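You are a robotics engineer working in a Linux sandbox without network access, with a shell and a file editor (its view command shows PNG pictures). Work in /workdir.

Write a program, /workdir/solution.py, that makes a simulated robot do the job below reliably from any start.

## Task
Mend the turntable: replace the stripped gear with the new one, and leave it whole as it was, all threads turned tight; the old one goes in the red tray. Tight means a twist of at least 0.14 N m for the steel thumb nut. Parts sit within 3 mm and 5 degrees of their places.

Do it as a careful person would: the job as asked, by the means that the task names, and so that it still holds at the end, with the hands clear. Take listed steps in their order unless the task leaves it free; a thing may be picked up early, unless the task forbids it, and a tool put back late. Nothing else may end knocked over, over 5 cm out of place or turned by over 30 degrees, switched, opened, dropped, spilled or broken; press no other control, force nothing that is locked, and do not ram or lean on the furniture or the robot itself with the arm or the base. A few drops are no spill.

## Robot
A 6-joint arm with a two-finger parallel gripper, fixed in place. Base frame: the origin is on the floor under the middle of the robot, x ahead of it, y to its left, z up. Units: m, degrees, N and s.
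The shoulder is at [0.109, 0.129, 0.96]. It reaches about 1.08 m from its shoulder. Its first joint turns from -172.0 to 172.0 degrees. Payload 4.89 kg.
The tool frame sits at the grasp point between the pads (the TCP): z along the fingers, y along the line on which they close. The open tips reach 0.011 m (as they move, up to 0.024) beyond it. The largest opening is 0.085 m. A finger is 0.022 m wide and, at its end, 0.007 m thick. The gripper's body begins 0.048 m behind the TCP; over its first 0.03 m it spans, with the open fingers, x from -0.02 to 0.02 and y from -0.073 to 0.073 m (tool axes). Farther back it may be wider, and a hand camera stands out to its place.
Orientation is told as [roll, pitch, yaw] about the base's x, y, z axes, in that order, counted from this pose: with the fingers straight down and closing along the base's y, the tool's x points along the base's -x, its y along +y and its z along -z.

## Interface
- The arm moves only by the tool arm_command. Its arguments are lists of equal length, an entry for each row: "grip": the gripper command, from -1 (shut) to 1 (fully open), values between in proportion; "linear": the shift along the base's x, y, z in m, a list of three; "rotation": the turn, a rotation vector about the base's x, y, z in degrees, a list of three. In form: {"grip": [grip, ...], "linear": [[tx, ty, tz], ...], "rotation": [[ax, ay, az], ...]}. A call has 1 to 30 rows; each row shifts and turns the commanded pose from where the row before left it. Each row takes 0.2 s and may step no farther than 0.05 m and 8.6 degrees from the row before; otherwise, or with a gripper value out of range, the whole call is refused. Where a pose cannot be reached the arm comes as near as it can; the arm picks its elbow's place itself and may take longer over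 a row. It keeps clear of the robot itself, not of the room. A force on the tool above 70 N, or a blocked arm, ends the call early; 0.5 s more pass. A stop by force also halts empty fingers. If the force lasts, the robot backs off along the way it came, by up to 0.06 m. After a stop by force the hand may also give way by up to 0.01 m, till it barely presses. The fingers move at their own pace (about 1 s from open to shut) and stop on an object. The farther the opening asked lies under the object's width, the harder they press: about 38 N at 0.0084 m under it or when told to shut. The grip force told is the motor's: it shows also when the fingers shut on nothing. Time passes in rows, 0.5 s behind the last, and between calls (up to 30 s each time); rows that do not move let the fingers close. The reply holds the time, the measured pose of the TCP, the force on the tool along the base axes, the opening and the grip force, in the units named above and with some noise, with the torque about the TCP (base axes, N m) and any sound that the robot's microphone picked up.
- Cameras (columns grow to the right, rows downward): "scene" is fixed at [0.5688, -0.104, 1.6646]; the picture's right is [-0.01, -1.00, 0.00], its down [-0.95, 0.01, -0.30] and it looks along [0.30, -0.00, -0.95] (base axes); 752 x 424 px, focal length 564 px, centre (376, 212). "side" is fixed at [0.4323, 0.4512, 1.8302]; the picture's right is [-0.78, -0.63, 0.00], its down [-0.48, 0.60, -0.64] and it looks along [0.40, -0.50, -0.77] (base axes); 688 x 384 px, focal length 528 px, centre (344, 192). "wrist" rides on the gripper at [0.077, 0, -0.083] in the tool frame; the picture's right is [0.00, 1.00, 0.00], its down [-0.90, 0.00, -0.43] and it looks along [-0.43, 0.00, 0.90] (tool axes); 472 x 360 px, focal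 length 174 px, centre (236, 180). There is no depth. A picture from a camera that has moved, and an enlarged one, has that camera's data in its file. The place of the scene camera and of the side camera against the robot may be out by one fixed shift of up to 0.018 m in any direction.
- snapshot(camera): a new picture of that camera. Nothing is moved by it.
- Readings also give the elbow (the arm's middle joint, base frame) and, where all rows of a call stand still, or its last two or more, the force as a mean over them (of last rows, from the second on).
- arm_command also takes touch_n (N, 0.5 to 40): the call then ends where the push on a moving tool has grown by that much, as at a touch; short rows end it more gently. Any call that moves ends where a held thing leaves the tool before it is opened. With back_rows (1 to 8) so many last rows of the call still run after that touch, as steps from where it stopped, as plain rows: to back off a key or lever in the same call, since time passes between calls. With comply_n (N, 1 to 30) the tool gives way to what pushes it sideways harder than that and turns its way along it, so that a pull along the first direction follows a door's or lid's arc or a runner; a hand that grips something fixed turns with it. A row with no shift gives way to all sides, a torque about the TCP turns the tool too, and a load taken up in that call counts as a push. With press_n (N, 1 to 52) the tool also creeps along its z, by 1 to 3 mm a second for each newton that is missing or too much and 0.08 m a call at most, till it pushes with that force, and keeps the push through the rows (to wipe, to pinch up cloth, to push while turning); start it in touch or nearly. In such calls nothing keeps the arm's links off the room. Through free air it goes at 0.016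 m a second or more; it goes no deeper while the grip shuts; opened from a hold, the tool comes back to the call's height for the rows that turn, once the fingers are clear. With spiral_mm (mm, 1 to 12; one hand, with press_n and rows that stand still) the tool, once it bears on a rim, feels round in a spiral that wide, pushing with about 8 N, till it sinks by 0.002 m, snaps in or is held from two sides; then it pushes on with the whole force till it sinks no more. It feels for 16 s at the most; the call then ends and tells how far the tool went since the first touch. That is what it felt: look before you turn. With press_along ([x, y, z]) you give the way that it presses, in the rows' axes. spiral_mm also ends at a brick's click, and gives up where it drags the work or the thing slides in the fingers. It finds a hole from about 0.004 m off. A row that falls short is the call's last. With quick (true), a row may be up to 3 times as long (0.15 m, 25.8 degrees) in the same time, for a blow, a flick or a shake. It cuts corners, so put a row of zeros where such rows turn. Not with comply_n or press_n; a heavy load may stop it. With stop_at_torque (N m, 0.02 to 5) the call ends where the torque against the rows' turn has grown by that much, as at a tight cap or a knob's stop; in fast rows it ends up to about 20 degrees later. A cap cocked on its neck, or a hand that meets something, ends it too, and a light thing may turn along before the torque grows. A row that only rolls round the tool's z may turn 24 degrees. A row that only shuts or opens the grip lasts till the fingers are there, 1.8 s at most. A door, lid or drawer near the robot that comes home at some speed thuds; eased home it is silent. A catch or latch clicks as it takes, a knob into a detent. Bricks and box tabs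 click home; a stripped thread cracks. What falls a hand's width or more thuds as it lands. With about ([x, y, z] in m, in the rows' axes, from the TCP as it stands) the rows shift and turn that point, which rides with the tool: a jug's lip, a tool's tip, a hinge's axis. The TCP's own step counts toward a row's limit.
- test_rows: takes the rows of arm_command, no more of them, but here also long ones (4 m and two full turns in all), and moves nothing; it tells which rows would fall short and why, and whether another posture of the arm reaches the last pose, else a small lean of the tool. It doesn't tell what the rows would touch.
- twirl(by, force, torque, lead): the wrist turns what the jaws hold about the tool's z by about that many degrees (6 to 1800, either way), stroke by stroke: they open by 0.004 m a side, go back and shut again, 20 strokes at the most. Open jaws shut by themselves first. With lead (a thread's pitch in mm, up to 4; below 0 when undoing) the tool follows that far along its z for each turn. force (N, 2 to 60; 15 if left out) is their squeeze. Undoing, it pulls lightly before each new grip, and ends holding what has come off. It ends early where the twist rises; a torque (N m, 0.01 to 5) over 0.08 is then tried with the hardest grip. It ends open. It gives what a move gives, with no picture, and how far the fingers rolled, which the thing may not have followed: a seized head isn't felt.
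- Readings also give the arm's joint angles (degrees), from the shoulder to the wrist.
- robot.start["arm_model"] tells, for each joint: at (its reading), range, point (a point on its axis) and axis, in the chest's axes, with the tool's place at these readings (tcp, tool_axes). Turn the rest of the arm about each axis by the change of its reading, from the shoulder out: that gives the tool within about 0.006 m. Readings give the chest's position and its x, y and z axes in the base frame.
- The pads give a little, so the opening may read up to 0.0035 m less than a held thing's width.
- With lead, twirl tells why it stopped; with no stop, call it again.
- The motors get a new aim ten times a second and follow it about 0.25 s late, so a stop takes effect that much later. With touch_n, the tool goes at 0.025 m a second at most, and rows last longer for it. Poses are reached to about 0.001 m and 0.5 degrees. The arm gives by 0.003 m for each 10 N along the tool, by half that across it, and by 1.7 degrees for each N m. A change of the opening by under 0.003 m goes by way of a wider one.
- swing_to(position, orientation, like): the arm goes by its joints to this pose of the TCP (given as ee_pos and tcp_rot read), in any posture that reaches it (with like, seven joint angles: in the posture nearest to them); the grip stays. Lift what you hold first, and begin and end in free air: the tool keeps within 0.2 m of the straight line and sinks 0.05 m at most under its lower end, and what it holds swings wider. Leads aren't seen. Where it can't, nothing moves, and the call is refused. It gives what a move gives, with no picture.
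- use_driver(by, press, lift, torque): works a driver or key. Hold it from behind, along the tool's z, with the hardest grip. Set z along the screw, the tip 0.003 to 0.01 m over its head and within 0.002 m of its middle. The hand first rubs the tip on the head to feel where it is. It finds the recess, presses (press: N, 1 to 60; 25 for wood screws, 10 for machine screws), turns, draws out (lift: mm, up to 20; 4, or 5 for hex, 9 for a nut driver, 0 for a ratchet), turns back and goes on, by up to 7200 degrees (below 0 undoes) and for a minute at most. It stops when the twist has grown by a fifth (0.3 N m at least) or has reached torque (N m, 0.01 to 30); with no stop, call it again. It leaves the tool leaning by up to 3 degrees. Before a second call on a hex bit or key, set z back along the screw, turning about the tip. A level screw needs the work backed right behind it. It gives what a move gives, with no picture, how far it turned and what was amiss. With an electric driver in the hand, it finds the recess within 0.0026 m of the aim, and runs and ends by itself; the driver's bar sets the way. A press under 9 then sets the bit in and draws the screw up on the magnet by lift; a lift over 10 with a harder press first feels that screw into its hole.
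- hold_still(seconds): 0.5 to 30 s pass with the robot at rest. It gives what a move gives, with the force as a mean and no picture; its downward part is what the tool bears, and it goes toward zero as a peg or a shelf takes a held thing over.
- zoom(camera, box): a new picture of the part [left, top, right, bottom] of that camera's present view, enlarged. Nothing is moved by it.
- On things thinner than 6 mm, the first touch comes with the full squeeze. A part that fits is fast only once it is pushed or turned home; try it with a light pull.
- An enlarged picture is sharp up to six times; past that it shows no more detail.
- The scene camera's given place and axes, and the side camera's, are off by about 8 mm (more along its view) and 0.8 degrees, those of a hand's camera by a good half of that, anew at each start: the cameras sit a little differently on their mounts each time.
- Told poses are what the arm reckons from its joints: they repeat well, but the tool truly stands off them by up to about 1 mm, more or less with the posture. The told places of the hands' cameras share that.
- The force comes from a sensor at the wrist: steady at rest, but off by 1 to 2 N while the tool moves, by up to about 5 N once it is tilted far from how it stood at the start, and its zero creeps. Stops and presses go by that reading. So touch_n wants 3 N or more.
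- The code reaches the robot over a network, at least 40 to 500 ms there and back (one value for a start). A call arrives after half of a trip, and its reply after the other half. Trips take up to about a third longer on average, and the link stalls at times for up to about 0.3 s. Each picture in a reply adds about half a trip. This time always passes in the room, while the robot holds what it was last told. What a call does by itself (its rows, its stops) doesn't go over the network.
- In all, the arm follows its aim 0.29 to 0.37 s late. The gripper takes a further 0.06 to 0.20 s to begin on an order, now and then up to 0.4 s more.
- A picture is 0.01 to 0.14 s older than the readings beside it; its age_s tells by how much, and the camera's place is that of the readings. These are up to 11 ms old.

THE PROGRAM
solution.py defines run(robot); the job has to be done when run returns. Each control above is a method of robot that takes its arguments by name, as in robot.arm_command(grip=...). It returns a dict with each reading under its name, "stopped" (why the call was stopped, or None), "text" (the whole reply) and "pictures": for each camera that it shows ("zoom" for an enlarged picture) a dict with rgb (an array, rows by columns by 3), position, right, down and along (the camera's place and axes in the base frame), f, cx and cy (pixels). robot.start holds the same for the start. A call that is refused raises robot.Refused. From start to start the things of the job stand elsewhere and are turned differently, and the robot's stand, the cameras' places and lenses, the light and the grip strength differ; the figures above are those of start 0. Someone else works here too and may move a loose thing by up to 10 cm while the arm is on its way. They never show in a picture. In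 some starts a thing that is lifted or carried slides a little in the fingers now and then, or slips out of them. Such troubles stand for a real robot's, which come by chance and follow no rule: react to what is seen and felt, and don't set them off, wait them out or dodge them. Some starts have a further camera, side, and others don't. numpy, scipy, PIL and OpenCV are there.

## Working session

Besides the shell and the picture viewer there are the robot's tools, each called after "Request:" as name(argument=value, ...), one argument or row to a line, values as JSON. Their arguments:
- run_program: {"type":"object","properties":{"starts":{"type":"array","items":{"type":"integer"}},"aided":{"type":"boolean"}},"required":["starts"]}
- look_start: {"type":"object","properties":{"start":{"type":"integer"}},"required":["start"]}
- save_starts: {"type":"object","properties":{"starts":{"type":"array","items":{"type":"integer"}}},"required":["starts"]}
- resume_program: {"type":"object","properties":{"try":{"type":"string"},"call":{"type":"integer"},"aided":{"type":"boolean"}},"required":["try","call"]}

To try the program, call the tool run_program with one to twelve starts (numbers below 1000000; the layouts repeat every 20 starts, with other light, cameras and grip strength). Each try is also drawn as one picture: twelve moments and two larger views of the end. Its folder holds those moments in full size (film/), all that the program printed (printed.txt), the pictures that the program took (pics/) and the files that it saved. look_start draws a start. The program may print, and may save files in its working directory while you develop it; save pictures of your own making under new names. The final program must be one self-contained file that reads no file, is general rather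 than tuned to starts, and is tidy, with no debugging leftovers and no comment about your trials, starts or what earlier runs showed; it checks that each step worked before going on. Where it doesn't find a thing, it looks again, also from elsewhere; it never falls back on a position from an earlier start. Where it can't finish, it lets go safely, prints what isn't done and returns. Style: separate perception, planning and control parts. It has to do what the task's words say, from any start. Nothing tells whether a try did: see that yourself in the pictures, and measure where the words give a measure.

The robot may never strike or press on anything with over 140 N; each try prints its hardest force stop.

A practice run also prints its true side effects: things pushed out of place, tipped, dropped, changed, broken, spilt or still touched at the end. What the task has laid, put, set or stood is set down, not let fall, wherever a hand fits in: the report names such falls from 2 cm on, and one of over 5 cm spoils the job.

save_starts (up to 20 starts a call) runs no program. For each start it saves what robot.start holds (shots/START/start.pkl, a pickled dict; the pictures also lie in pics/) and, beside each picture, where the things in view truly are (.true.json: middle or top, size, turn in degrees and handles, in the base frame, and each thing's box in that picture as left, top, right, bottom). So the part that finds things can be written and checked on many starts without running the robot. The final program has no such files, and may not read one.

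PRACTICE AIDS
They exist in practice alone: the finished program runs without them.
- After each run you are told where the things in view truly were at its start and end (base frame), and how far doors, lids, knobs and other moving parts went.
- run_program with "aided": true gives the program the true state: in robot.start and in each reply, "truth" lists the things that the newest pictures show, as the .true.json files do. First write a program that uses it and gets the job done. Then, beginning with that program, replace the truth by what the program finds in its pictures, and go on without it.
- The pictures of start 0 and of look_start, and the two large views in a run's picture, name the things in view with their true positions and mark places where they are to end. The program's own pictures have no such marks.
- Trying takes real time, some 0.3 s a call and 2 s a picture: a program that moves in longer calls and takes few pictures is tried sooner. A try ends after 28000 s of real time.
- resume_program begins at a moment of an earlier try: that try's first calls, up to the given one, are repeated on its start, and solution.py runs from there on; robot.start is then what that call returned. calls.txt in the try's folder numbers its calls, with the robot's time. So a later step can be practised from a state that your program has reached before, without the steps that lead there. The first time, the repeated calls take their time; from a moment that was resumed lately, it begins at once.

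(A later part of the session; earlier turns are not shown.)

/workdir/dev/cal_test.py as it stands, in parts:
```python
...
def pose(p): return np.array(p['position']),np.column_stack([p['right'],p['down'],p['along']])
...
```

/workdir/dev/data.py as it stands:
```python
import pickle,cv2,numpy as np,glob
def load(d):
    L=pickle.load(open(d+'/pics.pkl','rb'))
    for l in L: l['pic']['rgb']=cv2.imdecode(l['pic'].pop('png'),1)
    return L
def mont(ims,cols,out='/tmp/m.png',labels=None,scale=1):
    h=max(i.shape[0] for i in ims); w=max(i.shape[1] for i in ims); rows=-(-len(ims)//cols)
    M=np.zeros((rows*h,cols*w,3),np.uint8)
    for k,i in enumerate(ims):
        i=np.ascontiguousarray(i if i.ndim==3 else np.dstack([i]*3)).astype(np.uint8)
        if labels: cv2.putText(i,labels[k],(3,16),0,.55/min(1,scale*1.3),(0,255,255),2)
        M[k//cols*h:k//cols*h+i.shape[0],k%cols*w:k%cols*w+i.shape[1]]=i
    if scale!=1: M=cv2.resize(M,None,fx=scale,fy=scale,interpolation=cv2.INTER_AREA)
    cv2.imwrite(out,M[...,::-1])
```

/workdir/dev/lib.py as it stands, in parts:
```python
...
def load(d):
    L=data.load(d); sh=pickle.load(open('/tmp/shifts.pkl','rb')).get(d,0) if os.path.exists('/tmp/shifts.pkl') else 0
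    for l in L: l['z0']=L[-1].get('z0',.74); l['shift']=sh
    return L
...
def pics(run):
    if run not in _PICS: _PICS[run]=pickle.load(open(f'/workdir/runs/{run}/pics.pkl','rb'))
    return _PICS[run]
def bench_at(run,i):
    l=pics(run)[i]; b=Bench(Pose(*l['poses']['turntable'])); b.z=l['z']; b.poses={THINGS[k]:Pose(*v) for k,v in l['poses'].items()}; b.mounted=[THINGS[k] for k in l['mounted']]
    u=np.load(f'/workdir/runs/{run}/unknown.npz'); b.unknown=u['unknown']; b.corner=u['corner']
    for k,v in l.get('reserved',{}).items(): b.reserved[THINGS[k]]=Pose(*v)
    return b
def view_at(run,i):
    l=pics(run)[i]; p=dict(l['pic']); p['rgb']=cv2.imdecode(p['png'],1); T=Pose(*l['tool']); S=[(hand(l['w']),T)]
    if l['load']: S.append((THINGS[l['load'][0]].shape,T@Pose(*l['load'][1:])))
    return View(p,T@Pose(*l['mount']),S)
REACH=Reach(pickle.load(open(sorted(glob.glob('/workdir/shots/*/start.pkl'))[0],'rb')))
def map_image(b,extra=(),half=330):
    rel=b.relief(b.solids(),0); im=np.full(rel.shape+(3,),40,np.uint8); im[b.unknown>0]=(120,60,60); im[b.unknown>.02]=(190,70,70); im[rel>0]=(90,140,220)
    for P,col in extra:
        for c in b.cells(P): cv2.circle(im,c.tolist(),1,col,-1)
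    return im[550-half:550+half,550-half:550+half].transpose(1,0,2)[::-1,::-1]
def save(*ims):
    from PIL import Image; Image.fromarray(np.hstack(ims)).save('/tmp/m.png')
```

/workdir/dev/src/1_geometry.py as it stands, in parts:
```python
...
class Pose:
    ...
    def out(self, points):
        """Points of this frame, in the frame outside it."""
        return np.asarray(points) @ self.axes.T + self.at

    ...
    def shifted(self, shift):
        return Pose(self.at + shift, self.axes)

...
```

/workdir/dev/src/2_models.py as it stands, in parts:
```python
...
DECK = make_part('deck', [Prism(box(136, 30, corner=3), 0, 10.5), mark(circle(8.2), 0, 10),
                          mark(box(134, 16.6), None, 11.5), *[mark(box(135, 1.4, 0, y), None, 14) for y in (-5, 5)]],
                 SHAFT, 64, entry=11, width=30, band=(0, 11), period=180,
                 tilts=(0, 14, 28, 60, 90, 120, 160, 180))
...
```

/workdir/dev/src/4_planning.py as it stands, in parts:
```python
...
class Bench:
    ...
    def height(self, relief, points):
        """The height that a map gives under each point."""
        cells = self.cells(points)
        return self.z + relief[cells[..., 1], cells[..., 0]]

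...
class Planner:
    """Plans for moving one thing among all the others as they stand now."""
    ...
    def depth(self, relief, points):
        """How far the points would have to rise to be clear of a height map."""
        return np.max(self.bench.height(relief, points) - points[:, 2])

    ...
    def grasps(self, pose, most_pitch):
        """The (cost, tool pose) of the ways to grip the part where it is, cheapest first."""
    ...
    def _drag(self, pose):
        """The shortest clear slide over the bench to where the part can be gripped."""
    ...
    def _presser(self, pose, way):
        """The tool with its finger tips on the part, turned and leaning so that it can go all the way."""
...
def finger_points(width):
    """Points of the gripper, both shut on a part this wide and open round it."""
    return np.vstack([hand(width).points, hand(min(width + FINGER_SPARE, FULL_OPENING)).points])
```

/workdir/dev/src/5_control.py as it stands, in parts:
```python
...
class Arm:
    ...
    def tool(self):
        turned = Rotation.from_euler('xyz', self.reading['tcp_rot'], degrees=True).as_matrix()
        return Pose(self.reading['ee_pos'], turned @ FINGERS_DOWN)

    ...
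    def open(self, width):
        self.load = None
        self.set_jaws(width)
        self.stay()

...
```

```bash
cd /workdir; cat dev/src/5_control.py
```

```text
# ---------------------------------------------------------------- control

ROW_TURN, ROW_ROLL, CALL_ROWS = 8.3, 23.5, 30
WOUND_UP = 168.0            # the last joint's angle at either end of a stroke
UNDO_STROKE, DO_UP_STROKE = 336.0, 325.0
SEAT_TOLERANCE = 1.2 * MM
UNSEEN_SLIDE = 1.5 * MM     # how much lower in the fingers the load may sit without its showing
DANGLE = 40 * MM            # how much lower a loose load may hang
TIPS_GIVE = 0.5 * MM        # at a light touch
DRAGGING_PRESS, TIGHTENING_TORQUE = 6, 0.2


class Dropped(Setback):
    """The load has left the fingers, at about this pose."""

    def __init__(self, pose):
        super().__init__('it slipped out of the fingers')
        self.pose = pose


class Arm:
    """Moves the tool, and keeps track of the pose last asked of it and of what it holds."""

    def __init__(self, robot):
        self.robot, self.reading = robot, robot.start
        self.jaws, self._unladen, self._held_width = 1.0, 0.0, 0.0
        self.load, self.grip = None, None       # the part held, and its pose in the tool frame
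        self.loose = False                      # whether it has shifted from that pose in some unknown way
        self._anchor()

    @property
    def tool(self):
        turned = Rotation.from_euler('xyz', self.reading['tcp_rot'], degrees=True).as_matrix()
        return Pose(self.reading['ee_pos'], turned @ FINGERS_DOWN)

    @property
    def width(self):
        return self.reading['gripper_width']

    def outline(self):
        """Points of all that rides with the tool, in its frame."""
        if self.load is None:
            return np.vstack([hand(self.width).points, hand((self.jaws + 1) * FULL_OPENING / 2).points, CAMERA_BODY])
        load = self.grip.out(self.load.shape.points)
        if self.loose:
            load = np.vstack([load + shift for shift in grid(DANGLE / 2, DANGLE / 2, (DANGLE,))])
        return np.vstack([hand(self.width).points, CAMERA_BODY, load])

    def take(self, part, grip):
        """Notes that the shut fingers hold this part."""
        self.load, self.grip, self.loose, self._held_width = part, grip, False, self.width

    def _watch_load(self):
        if self.width < 3 * MM or 'left the tool' in (self.reading['stopped'] or ''):
            self.load = None
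            raise Dropped(self.tool @ self.grip)
        if abs(self.width - self._held_width) > MM and not self.loose:
            self.loose = True
            raise Setback('it has shifted in the fingers')

    def _anchor(self):
        self.aim, self._samples = self.tool, 1

    def _send(self, rows, **options):
        """Runs rows of (shift, turn); tells whether they were stopped."""
        for first in range(0, len(rows), CALL_ROWS):
            shifts, turns = np.array(rows[first:first + CALL_ROWS]).transpose(1, 0, 2)
            self.reading = self.robot.arm_command(
                grip=[self.jaws] * len(shifts), linear=shifts.tolist(), rotation=turns.tolist(), **options)
            self.aim = functools.reduce(lambda aim, row: aim.moved(*row), zip(shifts, turns), self.aim)
            self._correct_aim(shifts.sum(axis=0), options)
            if self.load is not None:
                self._watch_load()
            if self.reading['stopped']:
                return True
        return False

    def _correct_aim(self, shift, options):
        """A touch leaves the aim somewhere on its line; free moves average the servo's scatter out."""
        miss, stopped = self.tool.at - self.aim.at, self.reading['stopped']
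        if stopped and 'touch_n' in options:
            self.aim = self.aim.shifted(unit(shift) * (miss @ unit(shift)))
        elif stopped or 'press_n' in options or np.linalg.norm(miss) > 5 * MM:
            self._anchor()
        elif np.linalg.norm(shift) > 8 * MM:
            self._samples = min(self._samples + 1, 4)
            self.aim = self.aim.moved(miss / self._samples, turn_between(self.aim.axes, self.tool.axes) / self._samples)

    def _rows(self, poses, step):
        """Rows through the poses; each makes up for the rounding of the one before."""
        rows, asked = [], self.aim
        for pose in poses:
            start, shift, spin = asked, pose.at - asked.at, turn_between(asked.axes, pose.axes)
            count = math.ceil(max(np.linalg.norm(shift) / step, np.linalg.norm(spin) / ROW_TURN, 1))
            for share in np.arange(1, count + 1) / count:
                wanted = start.moved(share * shift, share * spin)
                rows.append(((wanted.at - asked.at).round(4), turn_between(asked.axes, wanted.axes).round(1)))
                asked = asked.moved(*rows[-1])
        return rows

    def go(self, *poses):
        """Moves through free air."""
        stopped = self._send(self._rows(poses, 45 * MM if self.load is None else 25 * MM))
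        if stopped or np.linalg.norm(self.tool.at - poses[-1].at) > 5 * MM:
            raise Setback(f'the arm did not get through ({self.reading["stopped"] or "out of reach"})')

    def feel_to(self, point, force=6, step=5 * MM):
        """Goes straight to a point unless it meets that force; tells whether it did."""
        return self._send(self._rows([Pose(point, self.aim.axes)], step), touch_n=force)

    def stay(self, rows=1, **options):
        self._send(np.zeros((rows, 2, 3)), **options)

    def weigh(self):
        self.stay(3)
        return self.reading['mean force'][2]

    def set_jaws(self, width):
        """Sets the opening for the moves to come."""
        self.jaws = min(1.0, 2 * width / FULL_OPENING - 1)

    def open(self, width):
        self.load = None
        self.set_jaws(width)
        self.stay()

    def shut(self):
        self._unladen = self.reading['ft_force'][2]
        self.set_jaws(0.0)
        self.stay()

    def lift_to(self, point):
        """Lifts the load straight up to a point; tells whether it came freely."""
        for _ in range(4):
            if not self.feel_to(point, force=7):
                return True
            if self.weigh() < self._unladen - 6:
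                break
        return False

    def set_down(self, point, doubt=10 * MM):
        """Comes down till the tool or its load bears on something; gives how far over the point that was."""
        if not self.feel_to(point + UP * doubt, force=5):
            self.feel_to(point - UP * (doubt + 2 * MM), force=4, step=1.5 * MM)
        return self.tool.at[2] - point[2]

    def drag(self, shift):
        """Presses on what the finger tips touch, and slides it over the bench."""
        self.stay(3, press_n=DRAGGING_PRESS, press_along=[0, 0, -1])
        self._send(self._rows([self.aim.shifted(shift)], 2 * MM), press_n=DRAGGING_PRESS, press_along=[0, 0, -1])
        self.open(self.width + 6 * MM)

    def insert(self, tool):
        """Feels the load on to its pin or into its socket; tells whether it went home with the tool there."""
        for _ in range(3):
            touched = self.feel_to(at_height(self.aim.at, tool.at[2] - 5 * MM), force=5, step=2 * MM)
            if self.tool.at[2] - tool.at[2] < SEAT_TOLERANCE:
                return touched
            self.stay(3, press_n=8, spiral_mm=3, press_along=[0, 0, -1])
            self._send(self._rows([Pose(at_height(tool.at, self.aim.at[2]), tool.axes)], 2 * MM))
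            if self.tool.at[2] - tool.at[2] < SEAT_TOLERANCE + UNSEEN_SLIDE:
                return True
        return False

    def roll(self, angle, rise=0.0, **options):
        """Turns the upright tool about itself, anticlockwise as seen from above."""
        shares = np.linspace(0, 1, math.ceil(max(abs(angle) / ROW_ROLL, 1)) + 1)
        steps = zip(np.diff((shares * rise).round(4)).round(4), np.diff((shares * angle).round(1)).round(1))
        return self._send([(UP * shift, UP * spin) for shift, spin in steps], **options)

    def wind_up(self, way):
        """Rolls back as far as the wrist goes, ready for a stroke anticlockwise (1) or clockwise (-1)."""
        self.roll(self.reading['joint angles'][-1] - way * WOUND_UP)

    def _thread_holds(self, weight):
        """Pulls lightly at the nut, and comes back; tells whether it held."""
        start = self.aim
        self._send(self._rows([start.shifted(UP * 2.5 * MM)], MM))
        holds = self.weigh() - weight < -2.5
        if holds:
            self._send(self._rows([start], 5 * MM))
        return holds

    def unscrew(self, nut, stud_top):
        """Turns the nut between the open fingers off; 'stud_top' is the TCP's place with it at the thread's end."""
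        weight, point = self.weigh(), self.aim.at
        for _ in range(11):
            self.shut()
            if abs(self.width - nut.width) > 4 * MM:
                raise Setback('the fingers did not close on it')
            rise = min(UNDO_STROKE / 360 * THREAD_PITCH, max(stud_top[2] - point[2], 0.0))
            self.roll(UNDO_STROKE, rise)
            point = at_height(stud_top, point[2] + rise)
            if point[2] > stud_top[2] - 0.2 * MM and not self._thread_holds(weight):
                return
            self.open(nut.width + 10 * MM)
            self.wind_up(1)
            self.go(Pose(point, self.aim.axes))
        raise Setback('it did not come off its thread')

    def screw_down(self, nut, stud_top, weight):
        """Starts the held nut, which bears on the thread's end, and turns it down tight. Ends open."""
        lead = DO_UP_STROKE / 360 * THREAD_PITCH
        self.roll(-DO_UP_STROKE, -lead, stop_at_torque=0.25)
        if not self._thread_holds(weight):
            raise Setback('the thread did not catch')
        for stroke in range(1, int(THREAD_LENGTH / lead)):
            self.open(nut.width + 10 * MM)
            self.wind_up(-1)
            self.go(Pose(stud_top - UP * stroke * lead, self.aim.axes))
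            self.shut()
            if self.roll(-DO_UP_STROKE, -lead, stop_at_torque=0.25):
                break
        self.open(nut.width + 10 * MM)
        self.roll(self.reading['joint angles'][-1])
        self.go(Pose(stud_top - UP * (THREAD_LENGTH - 0.5 * MM), self.aim.axes))

    def tighten(self):
        """Twirls the nut between the open fingers; tells whether the twist rose to the tightening torque."""
        for _ in range(4):
            self.reading = self.robot.twirl(by=720, force=30, lead=THREAD_PITCH / MM, torque=TIGHTENING_TORQUE)
            self._anchor()
            if 'rose to the torque' in self.reading['text']:
                return True
        return False


class Eye:
    """The camera on the hand."""

    def __init__(self, robot, arm):
        self.robot, self.arm, self.mount = robot, arm, CAMERA_MOUNT
        self.whole = robot.start['pictures']['wrist']

    def shoot(self, points=None):
        """A picture and the tool's pose; enlarged on the points, if any are given."""
        if points is None:
            picture = self.robot.snapshot(camera='wrist')['pictures']['wrist']
        else:
            picture = self.robot.zoom(camera='wrist', box=self._frame(points))['pictures']['zoom']
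        return picture, Pose(self.arm.tool.at, told_camera(picture).axes @ CAMERA_MOUNT.axes.T)

    def _frame(self, points):
        size = np.array(self.whole['rgb'].shape[1::-1])
        pixels = View(self.whole, self.arm.tool @ self.mount).project(points).clip(0, size)
        half = (np.clip(np.max(np.ptp(pixels, axis=0) / size), 0.17, 1.0) * size / 2).astype(int)
        middle = np.clip((pixels.min(axis=0) + pixels.max(axis=0)) / 2, half, size - half).astype(int)
        return np.r_[middle - half, middle + half].tolist()

    def view(self, points=None):
        picture, tool = self.shoot(points)
        screens = [(hand(self.arm.width), tool)]
        if self.arm.load is not None:
            screens.append((self.arm.load.shape, tool @ self.arm.grip))
        return View(picture, tool @ self.mount, screens)

    def view_of_load(self):
        """A view of the held part, in the tool frame."""
        picture, _ = self.shoot(surroundings(self.arm.load, self.arm.tool @ self.arm.grip, 15 * MM))
        return View(picture, self.mount, [(hand(self.arm.width), Pose(np.zeros(3)))])
```

```bash
cd /workdir; sed -n '/== taking off the stripped gear/,/== fitting the new gear/p' runs/021_start104/log.txt | sed -e 's/  */ /g' | cut -c1-200 | grep -v '^ #' | head -50; sed -n '/DROP deck/,$p' runs/021_start104/log.txt | sed -e 's/  */ /g' | cut -c1-200 | head -45
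```

```text
== taking off the stripped gear 472.2 # 243
 pick stripped gear [739.6 -42.4 793.1] yaw -90 lean 0 -> [ 693.4 -305.2 785.1] yaw -90 lean 0
 look[50] turntable share 0.63 n 475 shift [ 0.3 -0.4 -0. ] spin 0.0 | true-est [0.1 0.2 0.1] yaw -0.1 tilt 0/0
 look[51] stripped gear share 0.61 n 129 shift [ 0.1 -0.5 -0. ] spin -0.0 | true-est [0. 0.3 1.1] yaw -0.0 tilt 0/0
 DROP stripped gear [-27.4 11.3 64.7] # 251
 SETBACK it slipped out of the fingers 490.2 # 253
 search[54] stripped gear 2s 
 [ 744.9 -106. 733.4] tilt 3 yaw -0 share 0.08 n 31 | true-est [-98. -45. -3.3] yaw 0.0 tilt 105/3 
 [ 692.4 -128.5 786.3] tilt 117 yaw 26 share 0.13 n 82 | true-est [-70.3 -33.6 -12.8] yaw -0.0 tilt 105/117
 search[57] stripped gear 18s 
 [ 670.4 -136. 769.9] tilt 111 yaw -149 share 0.40 n 75 | true-est [-0.3 0.2 1.1] yaw 0.0 tilt 105/111 
 [ 894.8 -166.6 805.5] tilt 28 yaw -194 share 0.55 n 1 | true-est [-234.9 13.4 -71.9] yaw 0.0 tilt 105/28 
 [ 893.6 -175. 808.7] tilt 28 yaw -139 share 0.47 n 1 | true-est [-236.7 34.2 -75.1] yaw 0.0 tilt 105/28
 search[60] stripped gear 2s 
 [ 672.2 -134.7 767.7] tilt 105 yaw -150 share 0.58 n 95 | true-est [-1.1 -0.7 0.1] yaw 0.0 tilt 105/105 
 [ 673.7 -137.2 749.9] tilt 23 yaw -250 share 0.12 n 86 | true-est [-24.1 -24.1 -17.5] yaw 0.0 tilt 105/23
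 enter stripped gear [ 672.2 -134.7 767.7] tilt 105 yaw 5 
 look[61] turntable share 0.73 n 375 shift [0. 0.7 0. ] spin -0.1 | true-est [ 0.1 -0.5 0.1] yaw -0.0 tilt 0/0
 look[62] thumb nut at the motor share 0.78 n 51 shift [ 0.2 -0.4 -0. ] spin -0.0 | true-est [ 0.1 0.3 -0.4] yaw -0.0 tilt 0/0
 look[63] bearing plate share 0.82 n 403 shift [ 0.1 0.1 -0. ] spin 0.0 | true-est [-0.2 -0.1 0.1] yaw -0.0 tilt 0/0
 pick stripped gear [ 637.5 -154.9 774.3] yaw 30 lean 45 -> [598.2 75.9 776.9] yaw -60 lean 60
 look[64] stripped gear share 0.60 n 130 shift [-0. -0.1 0. ] spin 0.0 | true-est [-1.1 -0.5 0.1] yaw -0.0 tilt 105/105
 grip[65] stripped gear ok share 0.36 across 0.9 d [-1.2 -0.3 2. ] 1.6 | true-est [-0.3 -0.2 1.5] yaw 0.0 tilt 0/0
 set_down 0.1
 search[68] stripped gear 1s 
 [589.8 90.4 740.5] tilt 0 yaw -232 share 0.51 n 118 | true-est [0.4 0.4 0.5] yaw -0.0 tilt 0/0 
 [537.8 69.1 769.9] tilt 119 yaw 0 share 0.20 n 82 | true-est [25.9 21.7 15.4] yaw -0.0 tilt 0/119
 enter stripped gear [589.8 90.4 740.5] tilt 0 yaw 0 
 look[69] bearing plate share 0.80 n 432 shift [-0.2 0.1 -0. ] spin -0.0 | true-est [ 0. -0.2 0.1] yaw -0.0 tilt 0/0
 look[70] brass gear share 0.52 n 91 shift [ 0.3 0. -0. ] spin -0.0 | true-est [ 0.4 -0.1 0.6] yaw -0.0 tilt 0/0
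 pick stripped gear [589.8 90.4 781.1] yaw -165 lean 0 -> [ 693.4 -305.2 785.1] yaw -75 lean 0
 look[71] stripped gear share 0.57 n 122 shift [-0.1 0.2 -0. ] spin -0.0 | true-est [0.3 0.4 1.1] yaw -0.0 tilt 0/0
 look[72] stripped gear share 0.57 n 120 shift [0.3 0.2 0. ] spin -0.0 | true-est [0. 0.3 1.1] yaw -0.0 tilt 0/0
 look[73] red tray share 0.12 n 232 shift [14.6 -4.2 -0. ] spin 4.0 | true-est [ 6. -75.5 0.3] yaw 2.0 tilt 0/0
 SETBACK the red tray is not where it was 639.6 # 312
 grip[74] stripped gear SLID share 0.54 across 13.0 d [ 0.1 0.3 21.3] 1.0 | true-est [-0.9 0.2 1.4] yaw 0.0 tilt 0/1
 set_down -0.4
 search[77] red tray 1s 
 [ 708.4 -283.6 736.8] tilt 2 yaw -1 share 0.23 n 310 | true-est [ 10.3 -105.8 3.5] yaw 0.6 tilt 0/2 
 [ 681. -284.4 739.6] tilt 3 yaw 8 share 0.13 n 302 | true-est [ 38.1 -105.3 0.7] yaw -7.8 tilt 0/3 
 [ 699.8 -318.7 741.4] tilt 3 yaw 30 share 0.07 n 256 | true-est [ 19.2 -71. -1.1] yaw -30.0 tilt 0/3
 search[80] red tray 3s 
 [ 719.8 -390.5 737.4] tilt 1 yaw 0 share 0.60 n 243 | true-est [-0.6 1.3 2.9] yaw -0.1 tilt 0/1 
 [ 822.6 -387.6 734.5] tilt 6 yaw 0 share 0.46 n 102 | true-est [-105.2 -1.3 5.8] yaw -0.0 tilt 0/6 
 [ 615.2 -463.2 745.6] tilt 21 yaw 0 share 0.42 n 78 | true-est [105.4 69.1 -4.3] yaw -0.1 tilt 0/21
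 search[83] red tray 1s 
 [ 719.2 -388.8 740.2] tilt 0 yaw -0 share 0.58 n 302 | true-est [-0.1 -0.2 0.1] yaw 0.3 tilt 0/0
 enter red tray [ 719.1 -388.8 740.3] tilt 0 yaw 90 
 search[86] stripped gear 1s 
 [ 820.2 -308.1 740.5] tilt 1 yaw -154 share 0.51 n 119 | true-est [ 0.2 -0.6 0.5] yaw -0.0 tilt 0/1
 DROP deck [ 38.9 -35.5 95.3] # 803
 # 804 1637.7 1 d[0. 0. 0.] r[0. 0. 0.] [0.7764, -0.0414, 0.8602] [-0.1, 0.0, -89.6] F [-0.4, -0.6, -0.7] w 0.0384 ['mean force: [-0.45, -0.59, -0.91]']
 # 805 1639.3 4 d[0. 0. 0.] r[0. 0. 0.] [0.7764, -0.0414, 0.8602] [-0.1, 0.0, -89.6] F [-0.5, -0.5, -0.9] w 0.0384 ['mean force: [-0.38, -0.49, -0.82]']
 SETBACK it slipped out of the fingers 1639.3 # 805
 # 806 1641.0 1 d[ 0. 0. 24.4] r[0. 0. 0.] [0.7761, -0.0411, 0.884] [0.1, 0.0, -89.6] F [-0.6, -0.6, -0.6] w 0.0 
 # 807 1644.8 13 d[0.2 0.8 6.4] r[ 0. 0. 90.] [0.7763, -0.0413, 0.8907] [0.2, 0.0, 0.2] F [-0.8, -0.5, -0.5] w 0.008 
 # 809 1650.7 24 d[0. 0. 0.] r[ 0. 0. -180.] [0.7764, -0.0412, 0.8908] [0.1, -0.1, -179.8] F [-0.5, -0.7, -0.7] w 0.008 
 # 811 1654.3 13 d[0. 0. 0.] r[ 0. 0. 90.] [0.7766, -0.0411, 0.8909] [0.2, -0.2, -89.5] F [-0.7, -0.4, -0.7] w 0.008 
 search[208] deck 14s 
 [772.8 -63.4 735.9] tilt 98 yaw -90 share 0.28 n 32 | true-est [107. 22.4 11.9] yaw -6.5 tilt 0/98 
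 [794.5 -31.2 751.4] tilt 89 yaw -234 share 0.27 n 100 | true-est [95.8 -9.8 -4.4] yaw -41.9 tilt 0/89
 # 813 1670.1 3 d[ 0. 0. 29.2] r[0. 0. 0.] [0.7766, -0.0409, 0.9201] [0.2, -0.2, -89.6] F [-1.0, -0.6, -1.0] w 0.008 
 # 815 1673.8 13 d[-0.1 0.1 0. ] r[ 0. 0.1 90. ] [0.7765, -0.0408, 0.9197] [0.0, 0.3, 0.4] F [-1.0, -0.6, -0.4] w 0.008 
 # 817 1679.7 24 d[0. 0. 0.] r[ -0.1 0.1 -180. ] [0.7766, -0.0405, 0.9199] [-0.1, -0.1, -179.8] F [-0.7, -0.5, -0.5] w 0.008 
 search[211] deck 63s 
 [892. -40.4 736.9] tilt 94 yaw -66 share 0.50 n 277 | true-est [-1.8 -1.1 10.4] yaw -30.3 tilt 0/94 
 [889. 3.4 751.4] tilt 61 yaw 83 share 0.33 n 317 | true-est [ 0.6 -44.8 -6.9] yaw 0.7 tilt 0/61 
 [ 760. -190.5 821.1] tilt 60 yaw 85 share 0.17 n 29 | true-est [129.5 149. -76.7] yaw -1.3 tilt 0/60
 # 819 1714.8 21 d[ 76.3 -1.9 -45. ] r[ 0. -0.1 150. ] [0.8525, -0.043, 0.8746] [0.0, 0.0, -29.8] F [-1.0, -0.6, -0.3] w 0.008 
 # 821 1718.5 13 d[-30. 1.7 0.1] r[ 0. 0. -90.] [0.8222, -0.0413, 0.8745] [0.1, 0.0, -119.7] F [-0.2, -0.2, -0.4] w 0.008 
 # 823 1725.5 30 d[0.1 0. 0.1] r[ 0. 0. 232.] [0.8223, -0.0411, 0.8749] [0.1, 0.0, 112.2] F [-1.0, -0.5, 0.1] w 0.008 
 # 824 1726.7 2 d[0. 0. 0.] r[0. 0. 8.] [0.8223, -0.0411, 0.8749] [0.1, 0.0, 120.3] F [-1.1, -0.3, -0.1] w 0.008 
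 search[214] deck 3s 
 [885.2 -40.2 740.4] tilt 1 yaw 84 share 0.75 n 411 | true-est [-0.1 -0.8 1.3] yaw -0.2 tilt 0/1 
 [896.5 -59.4 751.6] tilt 77 yaw 82 share 0.55 n 124 | true-est [-16.7 18.3 -5.8] yaw 2.2 tilt 0/77
 enter deck [885.2 -40.2 740.4] tilt 1 yaw 84 
 # 826 1735.6 21 d[ 42.4 -118.6 0. ] r[ 0. 0. -150.] [0.865, -0.1602, 0.8749] [0.3, 0.1, -29.7] F [-1.1, 0.1, -0.6] w 0.008 
 look[215] motor rest share 0.87 n 116 shift [ 0.1 -0.3 -0. ] spin -0.2 | true-est [-0.1 -0. -0.4] yaw 0.2 tilt 0/0
 pick deck [885.2 -40.2 765.3] yaw -96 lean 0 -> [740.8 -42.5 829.3] yaw -90 lean 0
 # 828 1739.5 11 d[ 20.3 119.6 -10. ] r[ -0.1 0.1 -66.1] [0.8856, -0.0397, 0.8652] [-0.4, -0.2, -95.6] F [-0.8, -0.6, 0.1] w 0.044 
 look[216] deck share 0.70 n 396 shift [-0.4 -0. 0. ] spin 0.1 | true-est [ 0.2 -0.8 1.8] yaw -0.3 tilt 0/0
 # 830 1740.8 1 d[-0.6 -0.1 -0.1] r[ 0.1 -0.1 0. ] [0.8855, -0.0399, 0.8653] [-0.4, -0.2, -95.6] F [-0.5, -0.3, -0.5] w 0.044 
 # 831 1745.5 20 d[ 0. 0. -99.6] r[0. 0. 0.] [0.8843, -0.0404, 0.7779] [0.3, 0.2, -95.6] F [-0.8, -0.2, -0.3] w 0.044 {'touch_n': 6} ["stopped in row 20: the force on the tool changed by as much as wa
 SETBACK the fingers met something on the way to it 1745.5 # 831
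 # 832 1746.7 2 d[ 0. 0. 87.] r[0. 0. 0.] [0.8841, -0.0402, 0.8646] [0.3, 0.2, -95.6] F [-0.6, -0.7, -0.6] w 0.044 
 # 833 1750.9 14 d[-29.8 1.4 10.1] r[-0.1 0. 96. ] [0.8547, -0.0391, 0.8751] [0.1, 0.0, 0.0] F [-0.2, -0.5, -0.8] w 0.008 
 # 835 1755.4 17 d[-29.9 1.6 -0.1] r[ 0. 0. -119.9] [0.8249, -0.0368, 0.8749] [0.2, 0.0, -119.6] F [-0.1, -0.7, 0.0] w 0.008 
 # 837 1762.5 30 d[ 0. -0.1 0. ] r[ -0.1 0.2 232. ] [0.8251, -0.0372, 0.875] [-0.1, -0.2, 112.5] F [-1.1, -0.7, -0.2] w 0.008 
 # 838 1763.6 2 d[ 0. -0.1 0. ] r[0. 0. 8.] [0.8251, -0.0372, 0.8751] [-0.1, -0.2, 120.4] F [-1.2, -0.5, -0.2] w 0.008 
 search[219] deck 4s 
 [885. -40.1 740.5] tilt 1 yaw 84 share 0.75 n 414 | true-est [ 0.1 -0.9 1.3] yaw -0.3 tilt 0/1
 enter deck [885. -40.1 740.5] tilt 1 yaw 84 
 # 840 1773.4 21 d[ 40.2 -122.6 0. ] r[ -0.1 0.1 -150. ] [0.8651, -0.1602, 0.8755] [0.0, -0.2, -29.6] F [-1.1, -0.6, -0.3] w 0.008 
 look[220] motor rest share 0.88 n 116 shift [-0.2 0.1 0. ] spin 0.0 | true-est [ 0.1 -0.2 -0.4] yaw 0.2 tilt 0/0
 pick deck [885. -40.1 765.3] yaw 84 lean 0 -> [740.8 -42.5 829.3] yaw 90 lean 0
```

```bash
cd /workdir; cat > /tmp/e.py <<'E'
exec(open('/workdir/dev/lib.py').read())
run='021_start104'; b=bench_at(run,216); 
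P=Planner(b,REACH,DECK); pose=b.poses[DECK]
G=P.grasps(pose,0); tool=G[0][1]
pts=tool.out(finger_points(DECK.width))
print([round(c,1) for c,_ in G], (b.height(b.unknown,pts)-pts[:,2]).max(), np.mean(b.height(b.unknown,pts)>pts[:,2]))
im=map_image(b,[(pts[b.height(b.unknown,pts)>pts[:,2]],(255,255,0))])
v=view_at(run,216).rgb; v2=view_at(run,211).rgb
f=cv2.imread(sorted(glob.glob(f'runs/{run}/film/*'))[-1])[...,::-1]
save(im,np.vstack([cv2.resize(v,(440,330)),cv2.resize(v2,(440,330))]),cv2.resize(f,(int(f.shape[1]*660/f.shape[0]),660))[:,:800])
E
python /tmp/e.py; ls runs/021_start104/film
```

```text
[np.float64(25.0), np.float64(27.1)] 0.2520719651322788 0.247140522875817
00_0s.png
01_45s.png
02_117s.png
03_191s.png
04_298s.png
05_460s.png
06_748s.png
07_922s.png
08_1137s.png
09_1402s.png
10_1727s.png
11_2070s.png
```

View /tmp/m.png

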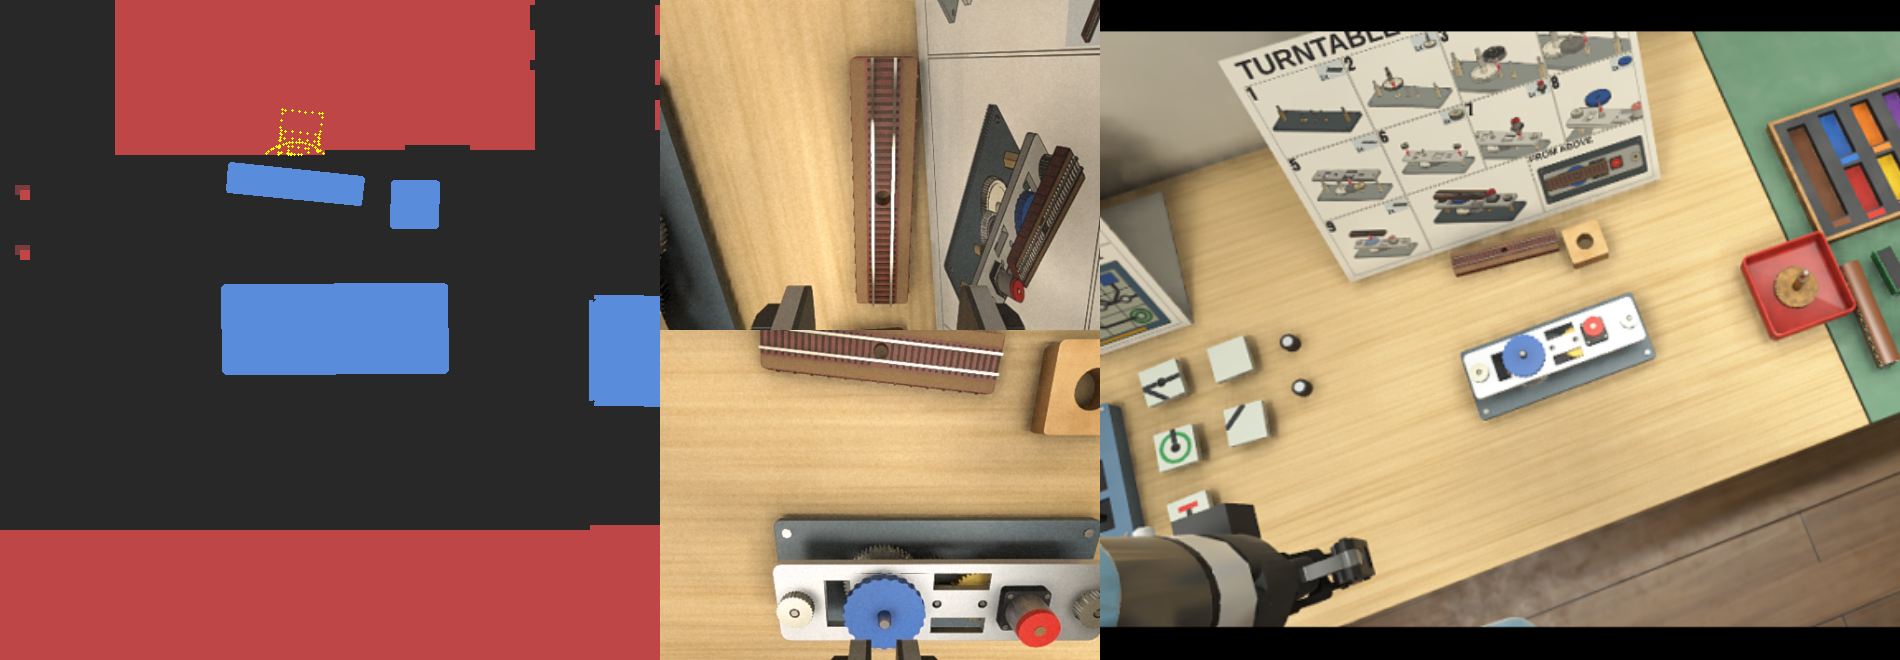

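```bash
cd /workdir; for s in 105 106; do echo == $s; grep -v '^      #' runs/021_start$s/log.txt | awk '/DROP/{buf=""; n=0} {if(n<26){buf=buf "\n" $0}; n++} END{print buf}' | sed -e 's/  */ /g'| cut -c1-170; done; awk '/DROP/{buf=""; n=0} {buf=buf "\n" $0} END{print buf}' runs/021_start106/log.txt | grep -B6 -m1 "did not get" | sed -e 's/  */ /g'| cut -c1-420
```

```text
== 105

== surveying the bench 0 # None
 mount [-0.4 -1.1 0.3] [0.39, 0.22, 0.4] cap [839.8 -29.1 812.1] moved [-1.1 -4.6 0.2] err 0.29
 search[12] red tray 8s 
 [ 793.5 -205.2 731.1] tilt 0 yaw 90 share 0.47 n 246 
 [ 915. -395.6 731.1] tilt 0 yaw 0 share 0.26 n 201 
 [ 770.3 -310.4 731.1] tilt 0 yaw 1 share 0.25 n 200 
 search[12] motor rest 3s 
 [965. -59.8 731.1] tilt 0 yaw 90 share 0.59 n 127 
 [971. 394.4 731.1] tilt 0 yaw 2 share 0.44 n 100 
 [887.5 477.6 731.1] tilt 0 yaw 88 share 0.48 n 66 
 search[12] new gear 1s 
 [ 914.1 -246.6 731.1] tilt 0 yaw -0 share 0.56 n 101 | true-est [-0.1 -0.4 9.9] yaw 0.0 tilt 0/0 
 [843.8 -65.1 731.1] tilt 0 yaw 0 share 0.28 n 4 | true-est [ 70.2 -181.9 9.9] yaw -0.0 tilt 0/0 
 [856.3 120.6 731.1] tilt 0 yaw -0 share 0.17 n 21 | true-est [ 57.7 -367.6 9.9] yaw 0.0 tilt 0/0
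 set_down 8.0
 bench z 731.1 -> 739.6
 mount [-0.3 -1.1 -8.2] [0.4, 0.19, 0.39] cap [839.8 -29.2 820.6] moved [ 0. -0. 8.5] err 0.29
== taking off the deck 83.0 # 33
 pick deck [839.8 57.7 829. ] yaw -90 lean 0 -> [939.8 60.2 765. ] yaw -90 lean 0
 look[13] turntable share 0.75 n 921 shift [-0.2 0.3 0. ] spin 0.1 | true-est [ 0.5 -0.6 0.4] yaw 0.0 tilt 0/0
 look[14] deck share 0.76 n 396 shift [0. 1.1 0. ] spin 0.0 | true-est [ 0.4 -2.2 2.1] yaw -0.0 tilt 0/0
 SETBACK it has shifted in the fingers 100.0 # 42
 SETBACK it slipped out of the fingers 101.2 # 43
 search[17] deck 12s 
 [875.4 58.7 751.8] tilt 28 yaw 89 share 0.35 n 263 | true-est [31.1 0.4 -9.4] yaw -0.1 tilt 180/28
 search[20] deck 62s 
== 106

 DROP bearing plate [-0.3 23.5 85.8] # 269
 SETBACK it slipped out of the fingers 529.8 # 271
 search[61] bearing plate 25s 
 [765.2 -80.1 769.5] tilt 46 yaw 89 share 0.72 n 285 | true-est [-0.3 0.1 0.8] yaw 0.6 tilt 46/46 
 [ 764.9 -110.7 769.4] tilt 46 yaw -91 share 0.39 n 281 | true-est [-0.1 30.6 0.8] yaw -179.4 tilt 46/46 
 [775.1 -65.6 788.8] tilt 80 yaw -81 share 0.19 n 217 | true-est [-17. -14.3 -16.6] yaw 171.3 tilt 46/80
 enter bearing plate [765.2 -80.1 769.5] tilt 46 yaw 89 
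 look[62] turntable share 0.57 n 406 shift [0.1 0.3 0. ] spin -0.0 | true-est [ 0.2 -0.5 0.2] yaw 0.1 tilt 0/0
 look[63] index disc share 0.72 n 65 shift [-0. 0.4 0. ] spin -0.0 | true-est [ 0.6 -0.4 0.2] yaw -0.0 tilt 0/0
 look[64] thumb nut at the deck share 0.77 n 51 shift [-0.1 0. -0. ] spin -0.0 | true-est [ 0.2 -0.5 -0.3] yaw 0.0 tilt 0/0
 look[65] thumb nut at the motor share 0.78 n 51 shift [ 0.2 -0.1 -0. ] spin -0.0 | true-est [ 0.4 -0.2 -0.3] yaw -0.0 tilt 0/0
 pick bearing plate [ 792.2 -137.9 803.3] yaw -80 lean 50 -> [ 704.8 -126.7 800.7] yaw -82 lean 42
 SETBACK the arm did not get through (out of reach) 585.3 # 287
 pick bearing plate [ 792.2 -137.9 803.3] yaw -80 lean 50 -> [ 704.8 -126.7 800.7] yaw -82 lean 42
 SETBACK the arm did not get through (out of reach) 587.1 # 288
 pick bearing plate [ 792.2 -137.9 803.3] yaw -80 lean 50 -> [ 704.8 -126.7 800.7] yaw -82 lean 42
 SETBACK the arm did not get through (out of reach) 588.7 # 289
 pick bearing plate [ 792.2 -137.9 803.3] yaw -80 lean 50 -> [ 704.8 -126.7 800.7] yaw -82 lean 42
 SETBACK the arm did not get through (out of reach) 590.5 # 290
 pick bearing plate [ 792.2 -137.9 803.3] yaw -80 lean 50 -> [ 704.8 -126.7 800.7] yaw -82 lean 42
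 SETBACK the arm did not get through (out of reach) 592.2 # 291
 pick bearing plate [ 792.2 -137.9 803.3] yaw -80 lean 50 -> [ 704.8 -126.7 800.7] yaw -82 lean 42
 SETBACK the arm did not get through (out of reach) 594.0 # 292
 pick bearing plate [ 792.2 -137.9 803.3] yaw -80 lean 50 -> [ 704.8 -126.7 800.7] yaw -82 lean 42
 SETBACK the arm did not get through (out of reach) 595.8 # 293
 pick bearing plate [ 792.2 -137.9 803.3] yaw -80 lean 50 -> [ 704.8 -126.7 800.7] yaw -82 lean 42
 # 283 577.3 6 d[-80.7 -9.5 -0.1] r[0.1 0. 0. ] [0.7097, 0.0704, 0.8752] [0.0, 0.2, -90.2] F [-0.3, 0.5, 0.2] w 0.0081 
 look[64] thumb nut at the deck share 0.77 n 51 shift [-0.1 0. -0. ] spin -0.0 | true-est [ 0.2 -0.5 -0.3] yaw 0.0 tilt 0/0
 # 285 581.6 16 d[ -10.4 -290.2 -0.1] r[-0.1 0. 0. ] [0.6991, -0.2192, 0.875] [-0.1, 0.2, -90.2] F [-0.8, 1.2, -0.5] w 0.0081 
 look[65] thumb nut at the motor share 0.78 n 51 shift [ 0.2 -0.1 -0. ] spin -0.0 | true-est [ 0.4 -0.2 -0.3] yaw -0.0 tilt 0/0
 pick bearing plate [ 792.2 -137.9 803.3] yaw -80 lean 50 -> [ 704.8 -126.7 800.7] yaw -82 lean 42
 # 287 585.3 10 d[135.8 81.4 -27.5] r[-23.7 43.7 8.8] [0.8195, -0.1476, 0.8506] [-40.9, -16.6, -74.8] F [3.4, -1.9, 0.5] w 0.0221 ['out of reach, approached as far as the arm can: row 9 (row 9: joint 3 at its end (1 is at the shoulder); short by 0.019 m and 6.0 degrees)']
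 SETBACK the arm did not get through (out of reach) 585.3 # 287
```

```bash
cd /workdir; grep -n -A12 "search\[20\] deck" runs/021_start105/log.txt | grep -v '  #' | sed -e 's/  */ /g'| cut -c1-170 | head -12; grep -B8 -m1 "has shifted" runs/021_start105/log.txt | sed -e 's/  */ /g'| cut -c1-230; cat > /tmp/e.py <<'E'
exec(open('/workdir/dev/lib.py').read())
run='021_start105'; i=len(pics(run))-1; b=bench_at(run,23); 
print({k.name:v.at for k,v in b.poses.items()})
im=map_image(b)
ims=[cv2.resize(view_at(run,k).rgb,(440,330)) for k in (21,22,23,18)]
save(im,np.vstack(ims[:2]),np.vstack(ims[2:]))
m=pickle.load(open(sorted(glob.glob('/workdir/shots/*/start.pkl'))[0],'rb'))['arm_model']
for k,v in m.items(): print(k,v)
E
python /tmp/e.py
```

```text
59: search[20] deck 62s 
60- [908.9 60.4 753.4] tilt 179 yaw -91 share 0.78 n 139 | true-est [ 0. -1.4 -1.2] yaw 0.4 tilt 180/179 
61- [909.6 88.5 753.1] tilt 178 yaw 89 share 0.49 n 135 | true-est [ -0.8 -29.4 -0.8] yaw 0.4 tilt 180/178 
62- [1026.5 89.2 752. ] tilt 105 yaw -81 share 0.54 n 77 | true-est [-112.4 -29.8 -3.7] yaw -10.0 tilt 180/105
69- search[23] deck 6s 
70- [908.8 60.4 753.4] tilt 180 yaw 89 share 0.74 n 165 | true-est [ 0.2 -1.4 -1.2] yaw 0.2 tilt 180/180 
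71- [877.3 63.7 753.6] tilt 103 yaw -93 share 0.32 n 57 | true-est [26.6 -4.6 -5.5] yaw 2.2 tilt 180/103
 # 35 90.0 7 d[-89.8 37.7 9.6] r[-0.1 -0.1 0.1] [0.8403, 0.0578, 0.8743] [-0.1, 0.1, -90.2] F [0.4, 0.3, -0.4] w 0.044 
 look[13] turntable share 0.75 n 921 shift [-0.2 0.3 0. ] spin 0.1 | true-est [ 0.5 -0.6 0.4] yaw 0.0 tilt 0/0
 look[14] deck share 0.76 n 396 shift [0. 1.1 0. ] spin 0.0 | true-est [ 0.4 -2.2 2.1] yaw -0.0 tilt 0/0
 # 38 92.0 1 d[-0.4 0.3 -0.1] r[ 0. -0.1 0.1] [0.8393, 0.0579, 0.8737] [0.3, 0.0, -90.2] F [0.1, 0.3, -0.1] w 0.044 
 # 39 94.8 10 d[ 0. 0. -45.] r[0. 0. 0.] [0.8395, 0.0579, 0.8292] [0.3, 0.0, -90.2] F [0.0, 0.5, 0.3] w 0.044 {'touch_n': 6} 
 # 40 96.5 1 d[0. 0. 0.] r[0. 0. 0.] [0.8395, 0.0579, 0.8293] [0.3, 0.0, -89.8] F [-0.1, 0.6, 0.5] w 0.03 ['mean force: [-0.07, 0.5, 0.43]']
 # 41 98.8 7 d[ 0. 0. 31.3] r[0. 0. 0.] [0.8394, 0.0577, 0.86] [0.3, 0.0, -89.8] F [-0.3, 0.3, -0.9] w 0.03 {'touch_n': 7} 
 # 42 100.0 2 d[39.1 0.9 0. ] r[ 0. 0.1 -0.1] [0.8783, 0.0595, 0.8599] [0.2, 0.0, -89.8] F [-0.2, 0.4, 0.1] w 0.0265 
 SETBACK it has shifted in the fingers 100.0 # 42
{'turntable': array([0.84, 0.02, 0.74]), 'red tray': array([ 0.79, -0.21,  0.74]), 'motor rest': array([ 0.96, -0.06,  0.74]), 'new gear': array([ 0.91, -0.25,  0.74])}
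at [-20.97, 0.39, 0.0, 104.21, 104.62, 89.99, -20.98]
range [[-170.0, 170.0], [-95.0, 112.0], [0.0, 0.0], [2.0, 164.0], [-66.0, 273.0], [-170.0, 170.0], [-175.0, 175.0]]
point [[0.06, 0.0, 0.0], [0.1094, 0.1289, 0.0], [0.1094, 0.1289, 0.0], [0.0652, 0.0055, 0.425], [0.4194, -0.1302, 0.3262], [0.4648, -0.0116, 0.3262], [0.5583, -0.0474, 0.2262]]
axis [[0.0, 0.0, 1.0], [0.3578, 0.9338, 0.0], [0.0, 0.0, 0.0], [0.3578, 0.9338, 0.0], [-0.3578, -0.9338, 0.0], [-0.9338, 0.3578, -0.0005], [0.0005, -0.0001, -1.0]]
slides [False, False, False, False, False, False, False]
tcp [0.5583, -0.0474, 0.0842]
tool_axes [[-1.0, -0.0002, -0.0005], [-0.0002, 1.0, -0.0001], [0.0005, -0.0001, -1.0]]
```

View /tmp/m.png

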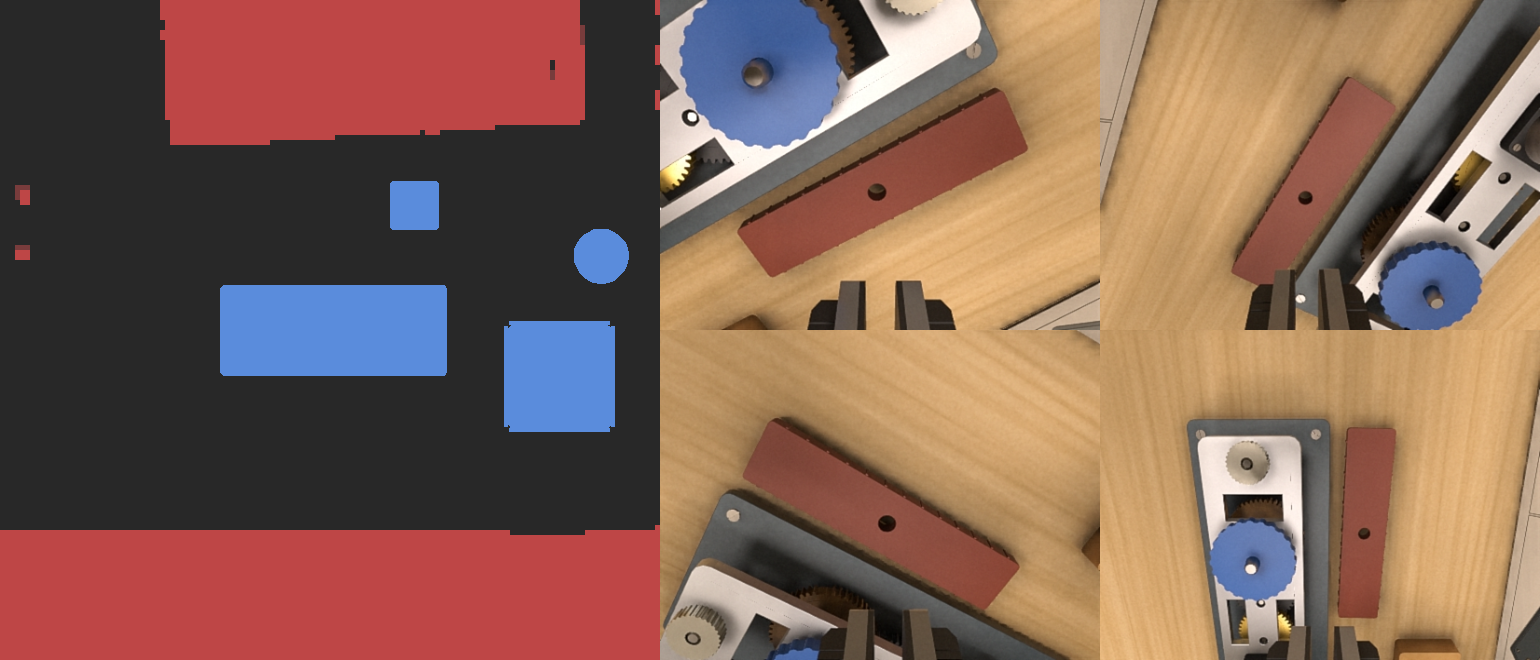

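```bash
cd /workdir; cat dev/t_right.py; cat > /tmp/e.py <<'E'
exec(open('/workdir/dev/lib.py').read())
run='021_start105'; b=bench_at(run,24); pose=b.poses.get(DECK); print(pose and (pose.at,pose.tilt), b.z)
P=Planner(b,REACH,DECK)
print(len(P.grasps(pose,180)))
for d in (.025,.04,.055,.07):
    e=pose.shifted(np.array([d,0,0])); print(d,len(P.grasps(e,180)), P._presser(pose,np.linspace(np.zeros(3),[d,0,0],4)), P.depth(np.maximum(P.tight,b.unknown),e.out(DECK.shape.points)))
print(P._drag(pose))
E
python /tmp/e.py
```

```text
exec(open('/workdir/dev/lib.py').read())
start=pickle.load(open(sorted(glob.glob('/workdir/shots/*/start.pkl'))[0],'rb')); reach=Reach(start)
C=pickle.load(open('/workdir/dev/drops0.pkl','rb'))+pickle.load(open('/workdir/dev/drops1.pkl','rb'))
def bench_of(poses):
    bench=Bench(Pose(*poses['base'])); bench.mounted=[]
    for k,p in poses.items(): bench.poses[NAME[k][0]]=Pose(*p)
    return bench
def chain(bench,th,pose):
    out=[]; bench.enter(th,turned_like(th,pose,bench.poses[BASE]))
    for _ in range(4):
        if th in bench.mounted: return out+['seated']
        p=bench.poses[th]; pl=Planner(bench,reach,th)
        if bench.stands(th,p):
            g=pl.grasps(p,MOST_PITCH if th not in NUTS and not th.long else 0)
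            if g: return out+['stands']
        t=pl.remedy(p)
        if t is None: return out+['STUCK']
        if isinstance(t,Drag):
            dr=(t.tool,t.shift)
            out.append(f"[drag {bench.poses[BASE].axes.T@dr[1]*1e3} lean {lean_of(dr[0]):.0f}]"); q=Pose.upright(p.at,p.yaw) if p.tilt<(65 if th.long else 45) else p
            q=q.shifted(dr[1]+UP*(bench.z-th.shape.lowest(q))); bench.strike_off(th); bench.enter(th,q); continue
        put=t.target@t.grip.inverse()
        out.append(f"[lean {lean_of(t.pick):.0f}>{lean_of(put):.0f} tilt>{t.target.tilt:.0f} d{apart(t.target.at,p.at)*1e3:.0f}]")
        q=t.target
        if th.on_edge(q): q=Pose.upright(at_height(q.at,bench.z),bearing(q.axes[:,0]))
        bench.strike_off(th); bench.enter(th,q)
    return out+['LOOP']
if __name__=='__main__':
  for d,k,key,pose,poses in C:
    if len(sys.argv)>1 and key not in sys.argv[1:]: continue
    bench=bench_of(poses); th=NAME[key][0]; pose=Pose(*pose); t0=time.time()
    r=chain(bench,th,pose)
    if r not in(['stands'],['seated']): print(d,k,key,f"tilt {pose.tilt:.0f} rel {bench.poses[BASE].into(pose.out(th.shape.middle)).round(3)*1e3}",*r,f'{time.time()-t0:.0f}s',flush=True)
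(array([0.91, 0.06, 0.75]), 179.74979664948563) 0.7396195685482313
0
0.025 38 <__main__.Pose object at 0x7f5b38c35d90> 0.0004529159496496904
0.04 33 <__main__.Pose object at 0x7f5b38c465d0> 0.0004529159496496904
0.055 19 <__main__.Pose object at 0x7f5b38c443b0> 0.0004529159496496904
0.07 0 <__main__.Pose object at 0x7f5b38c469f0> 0.0004529159496496904
None
```

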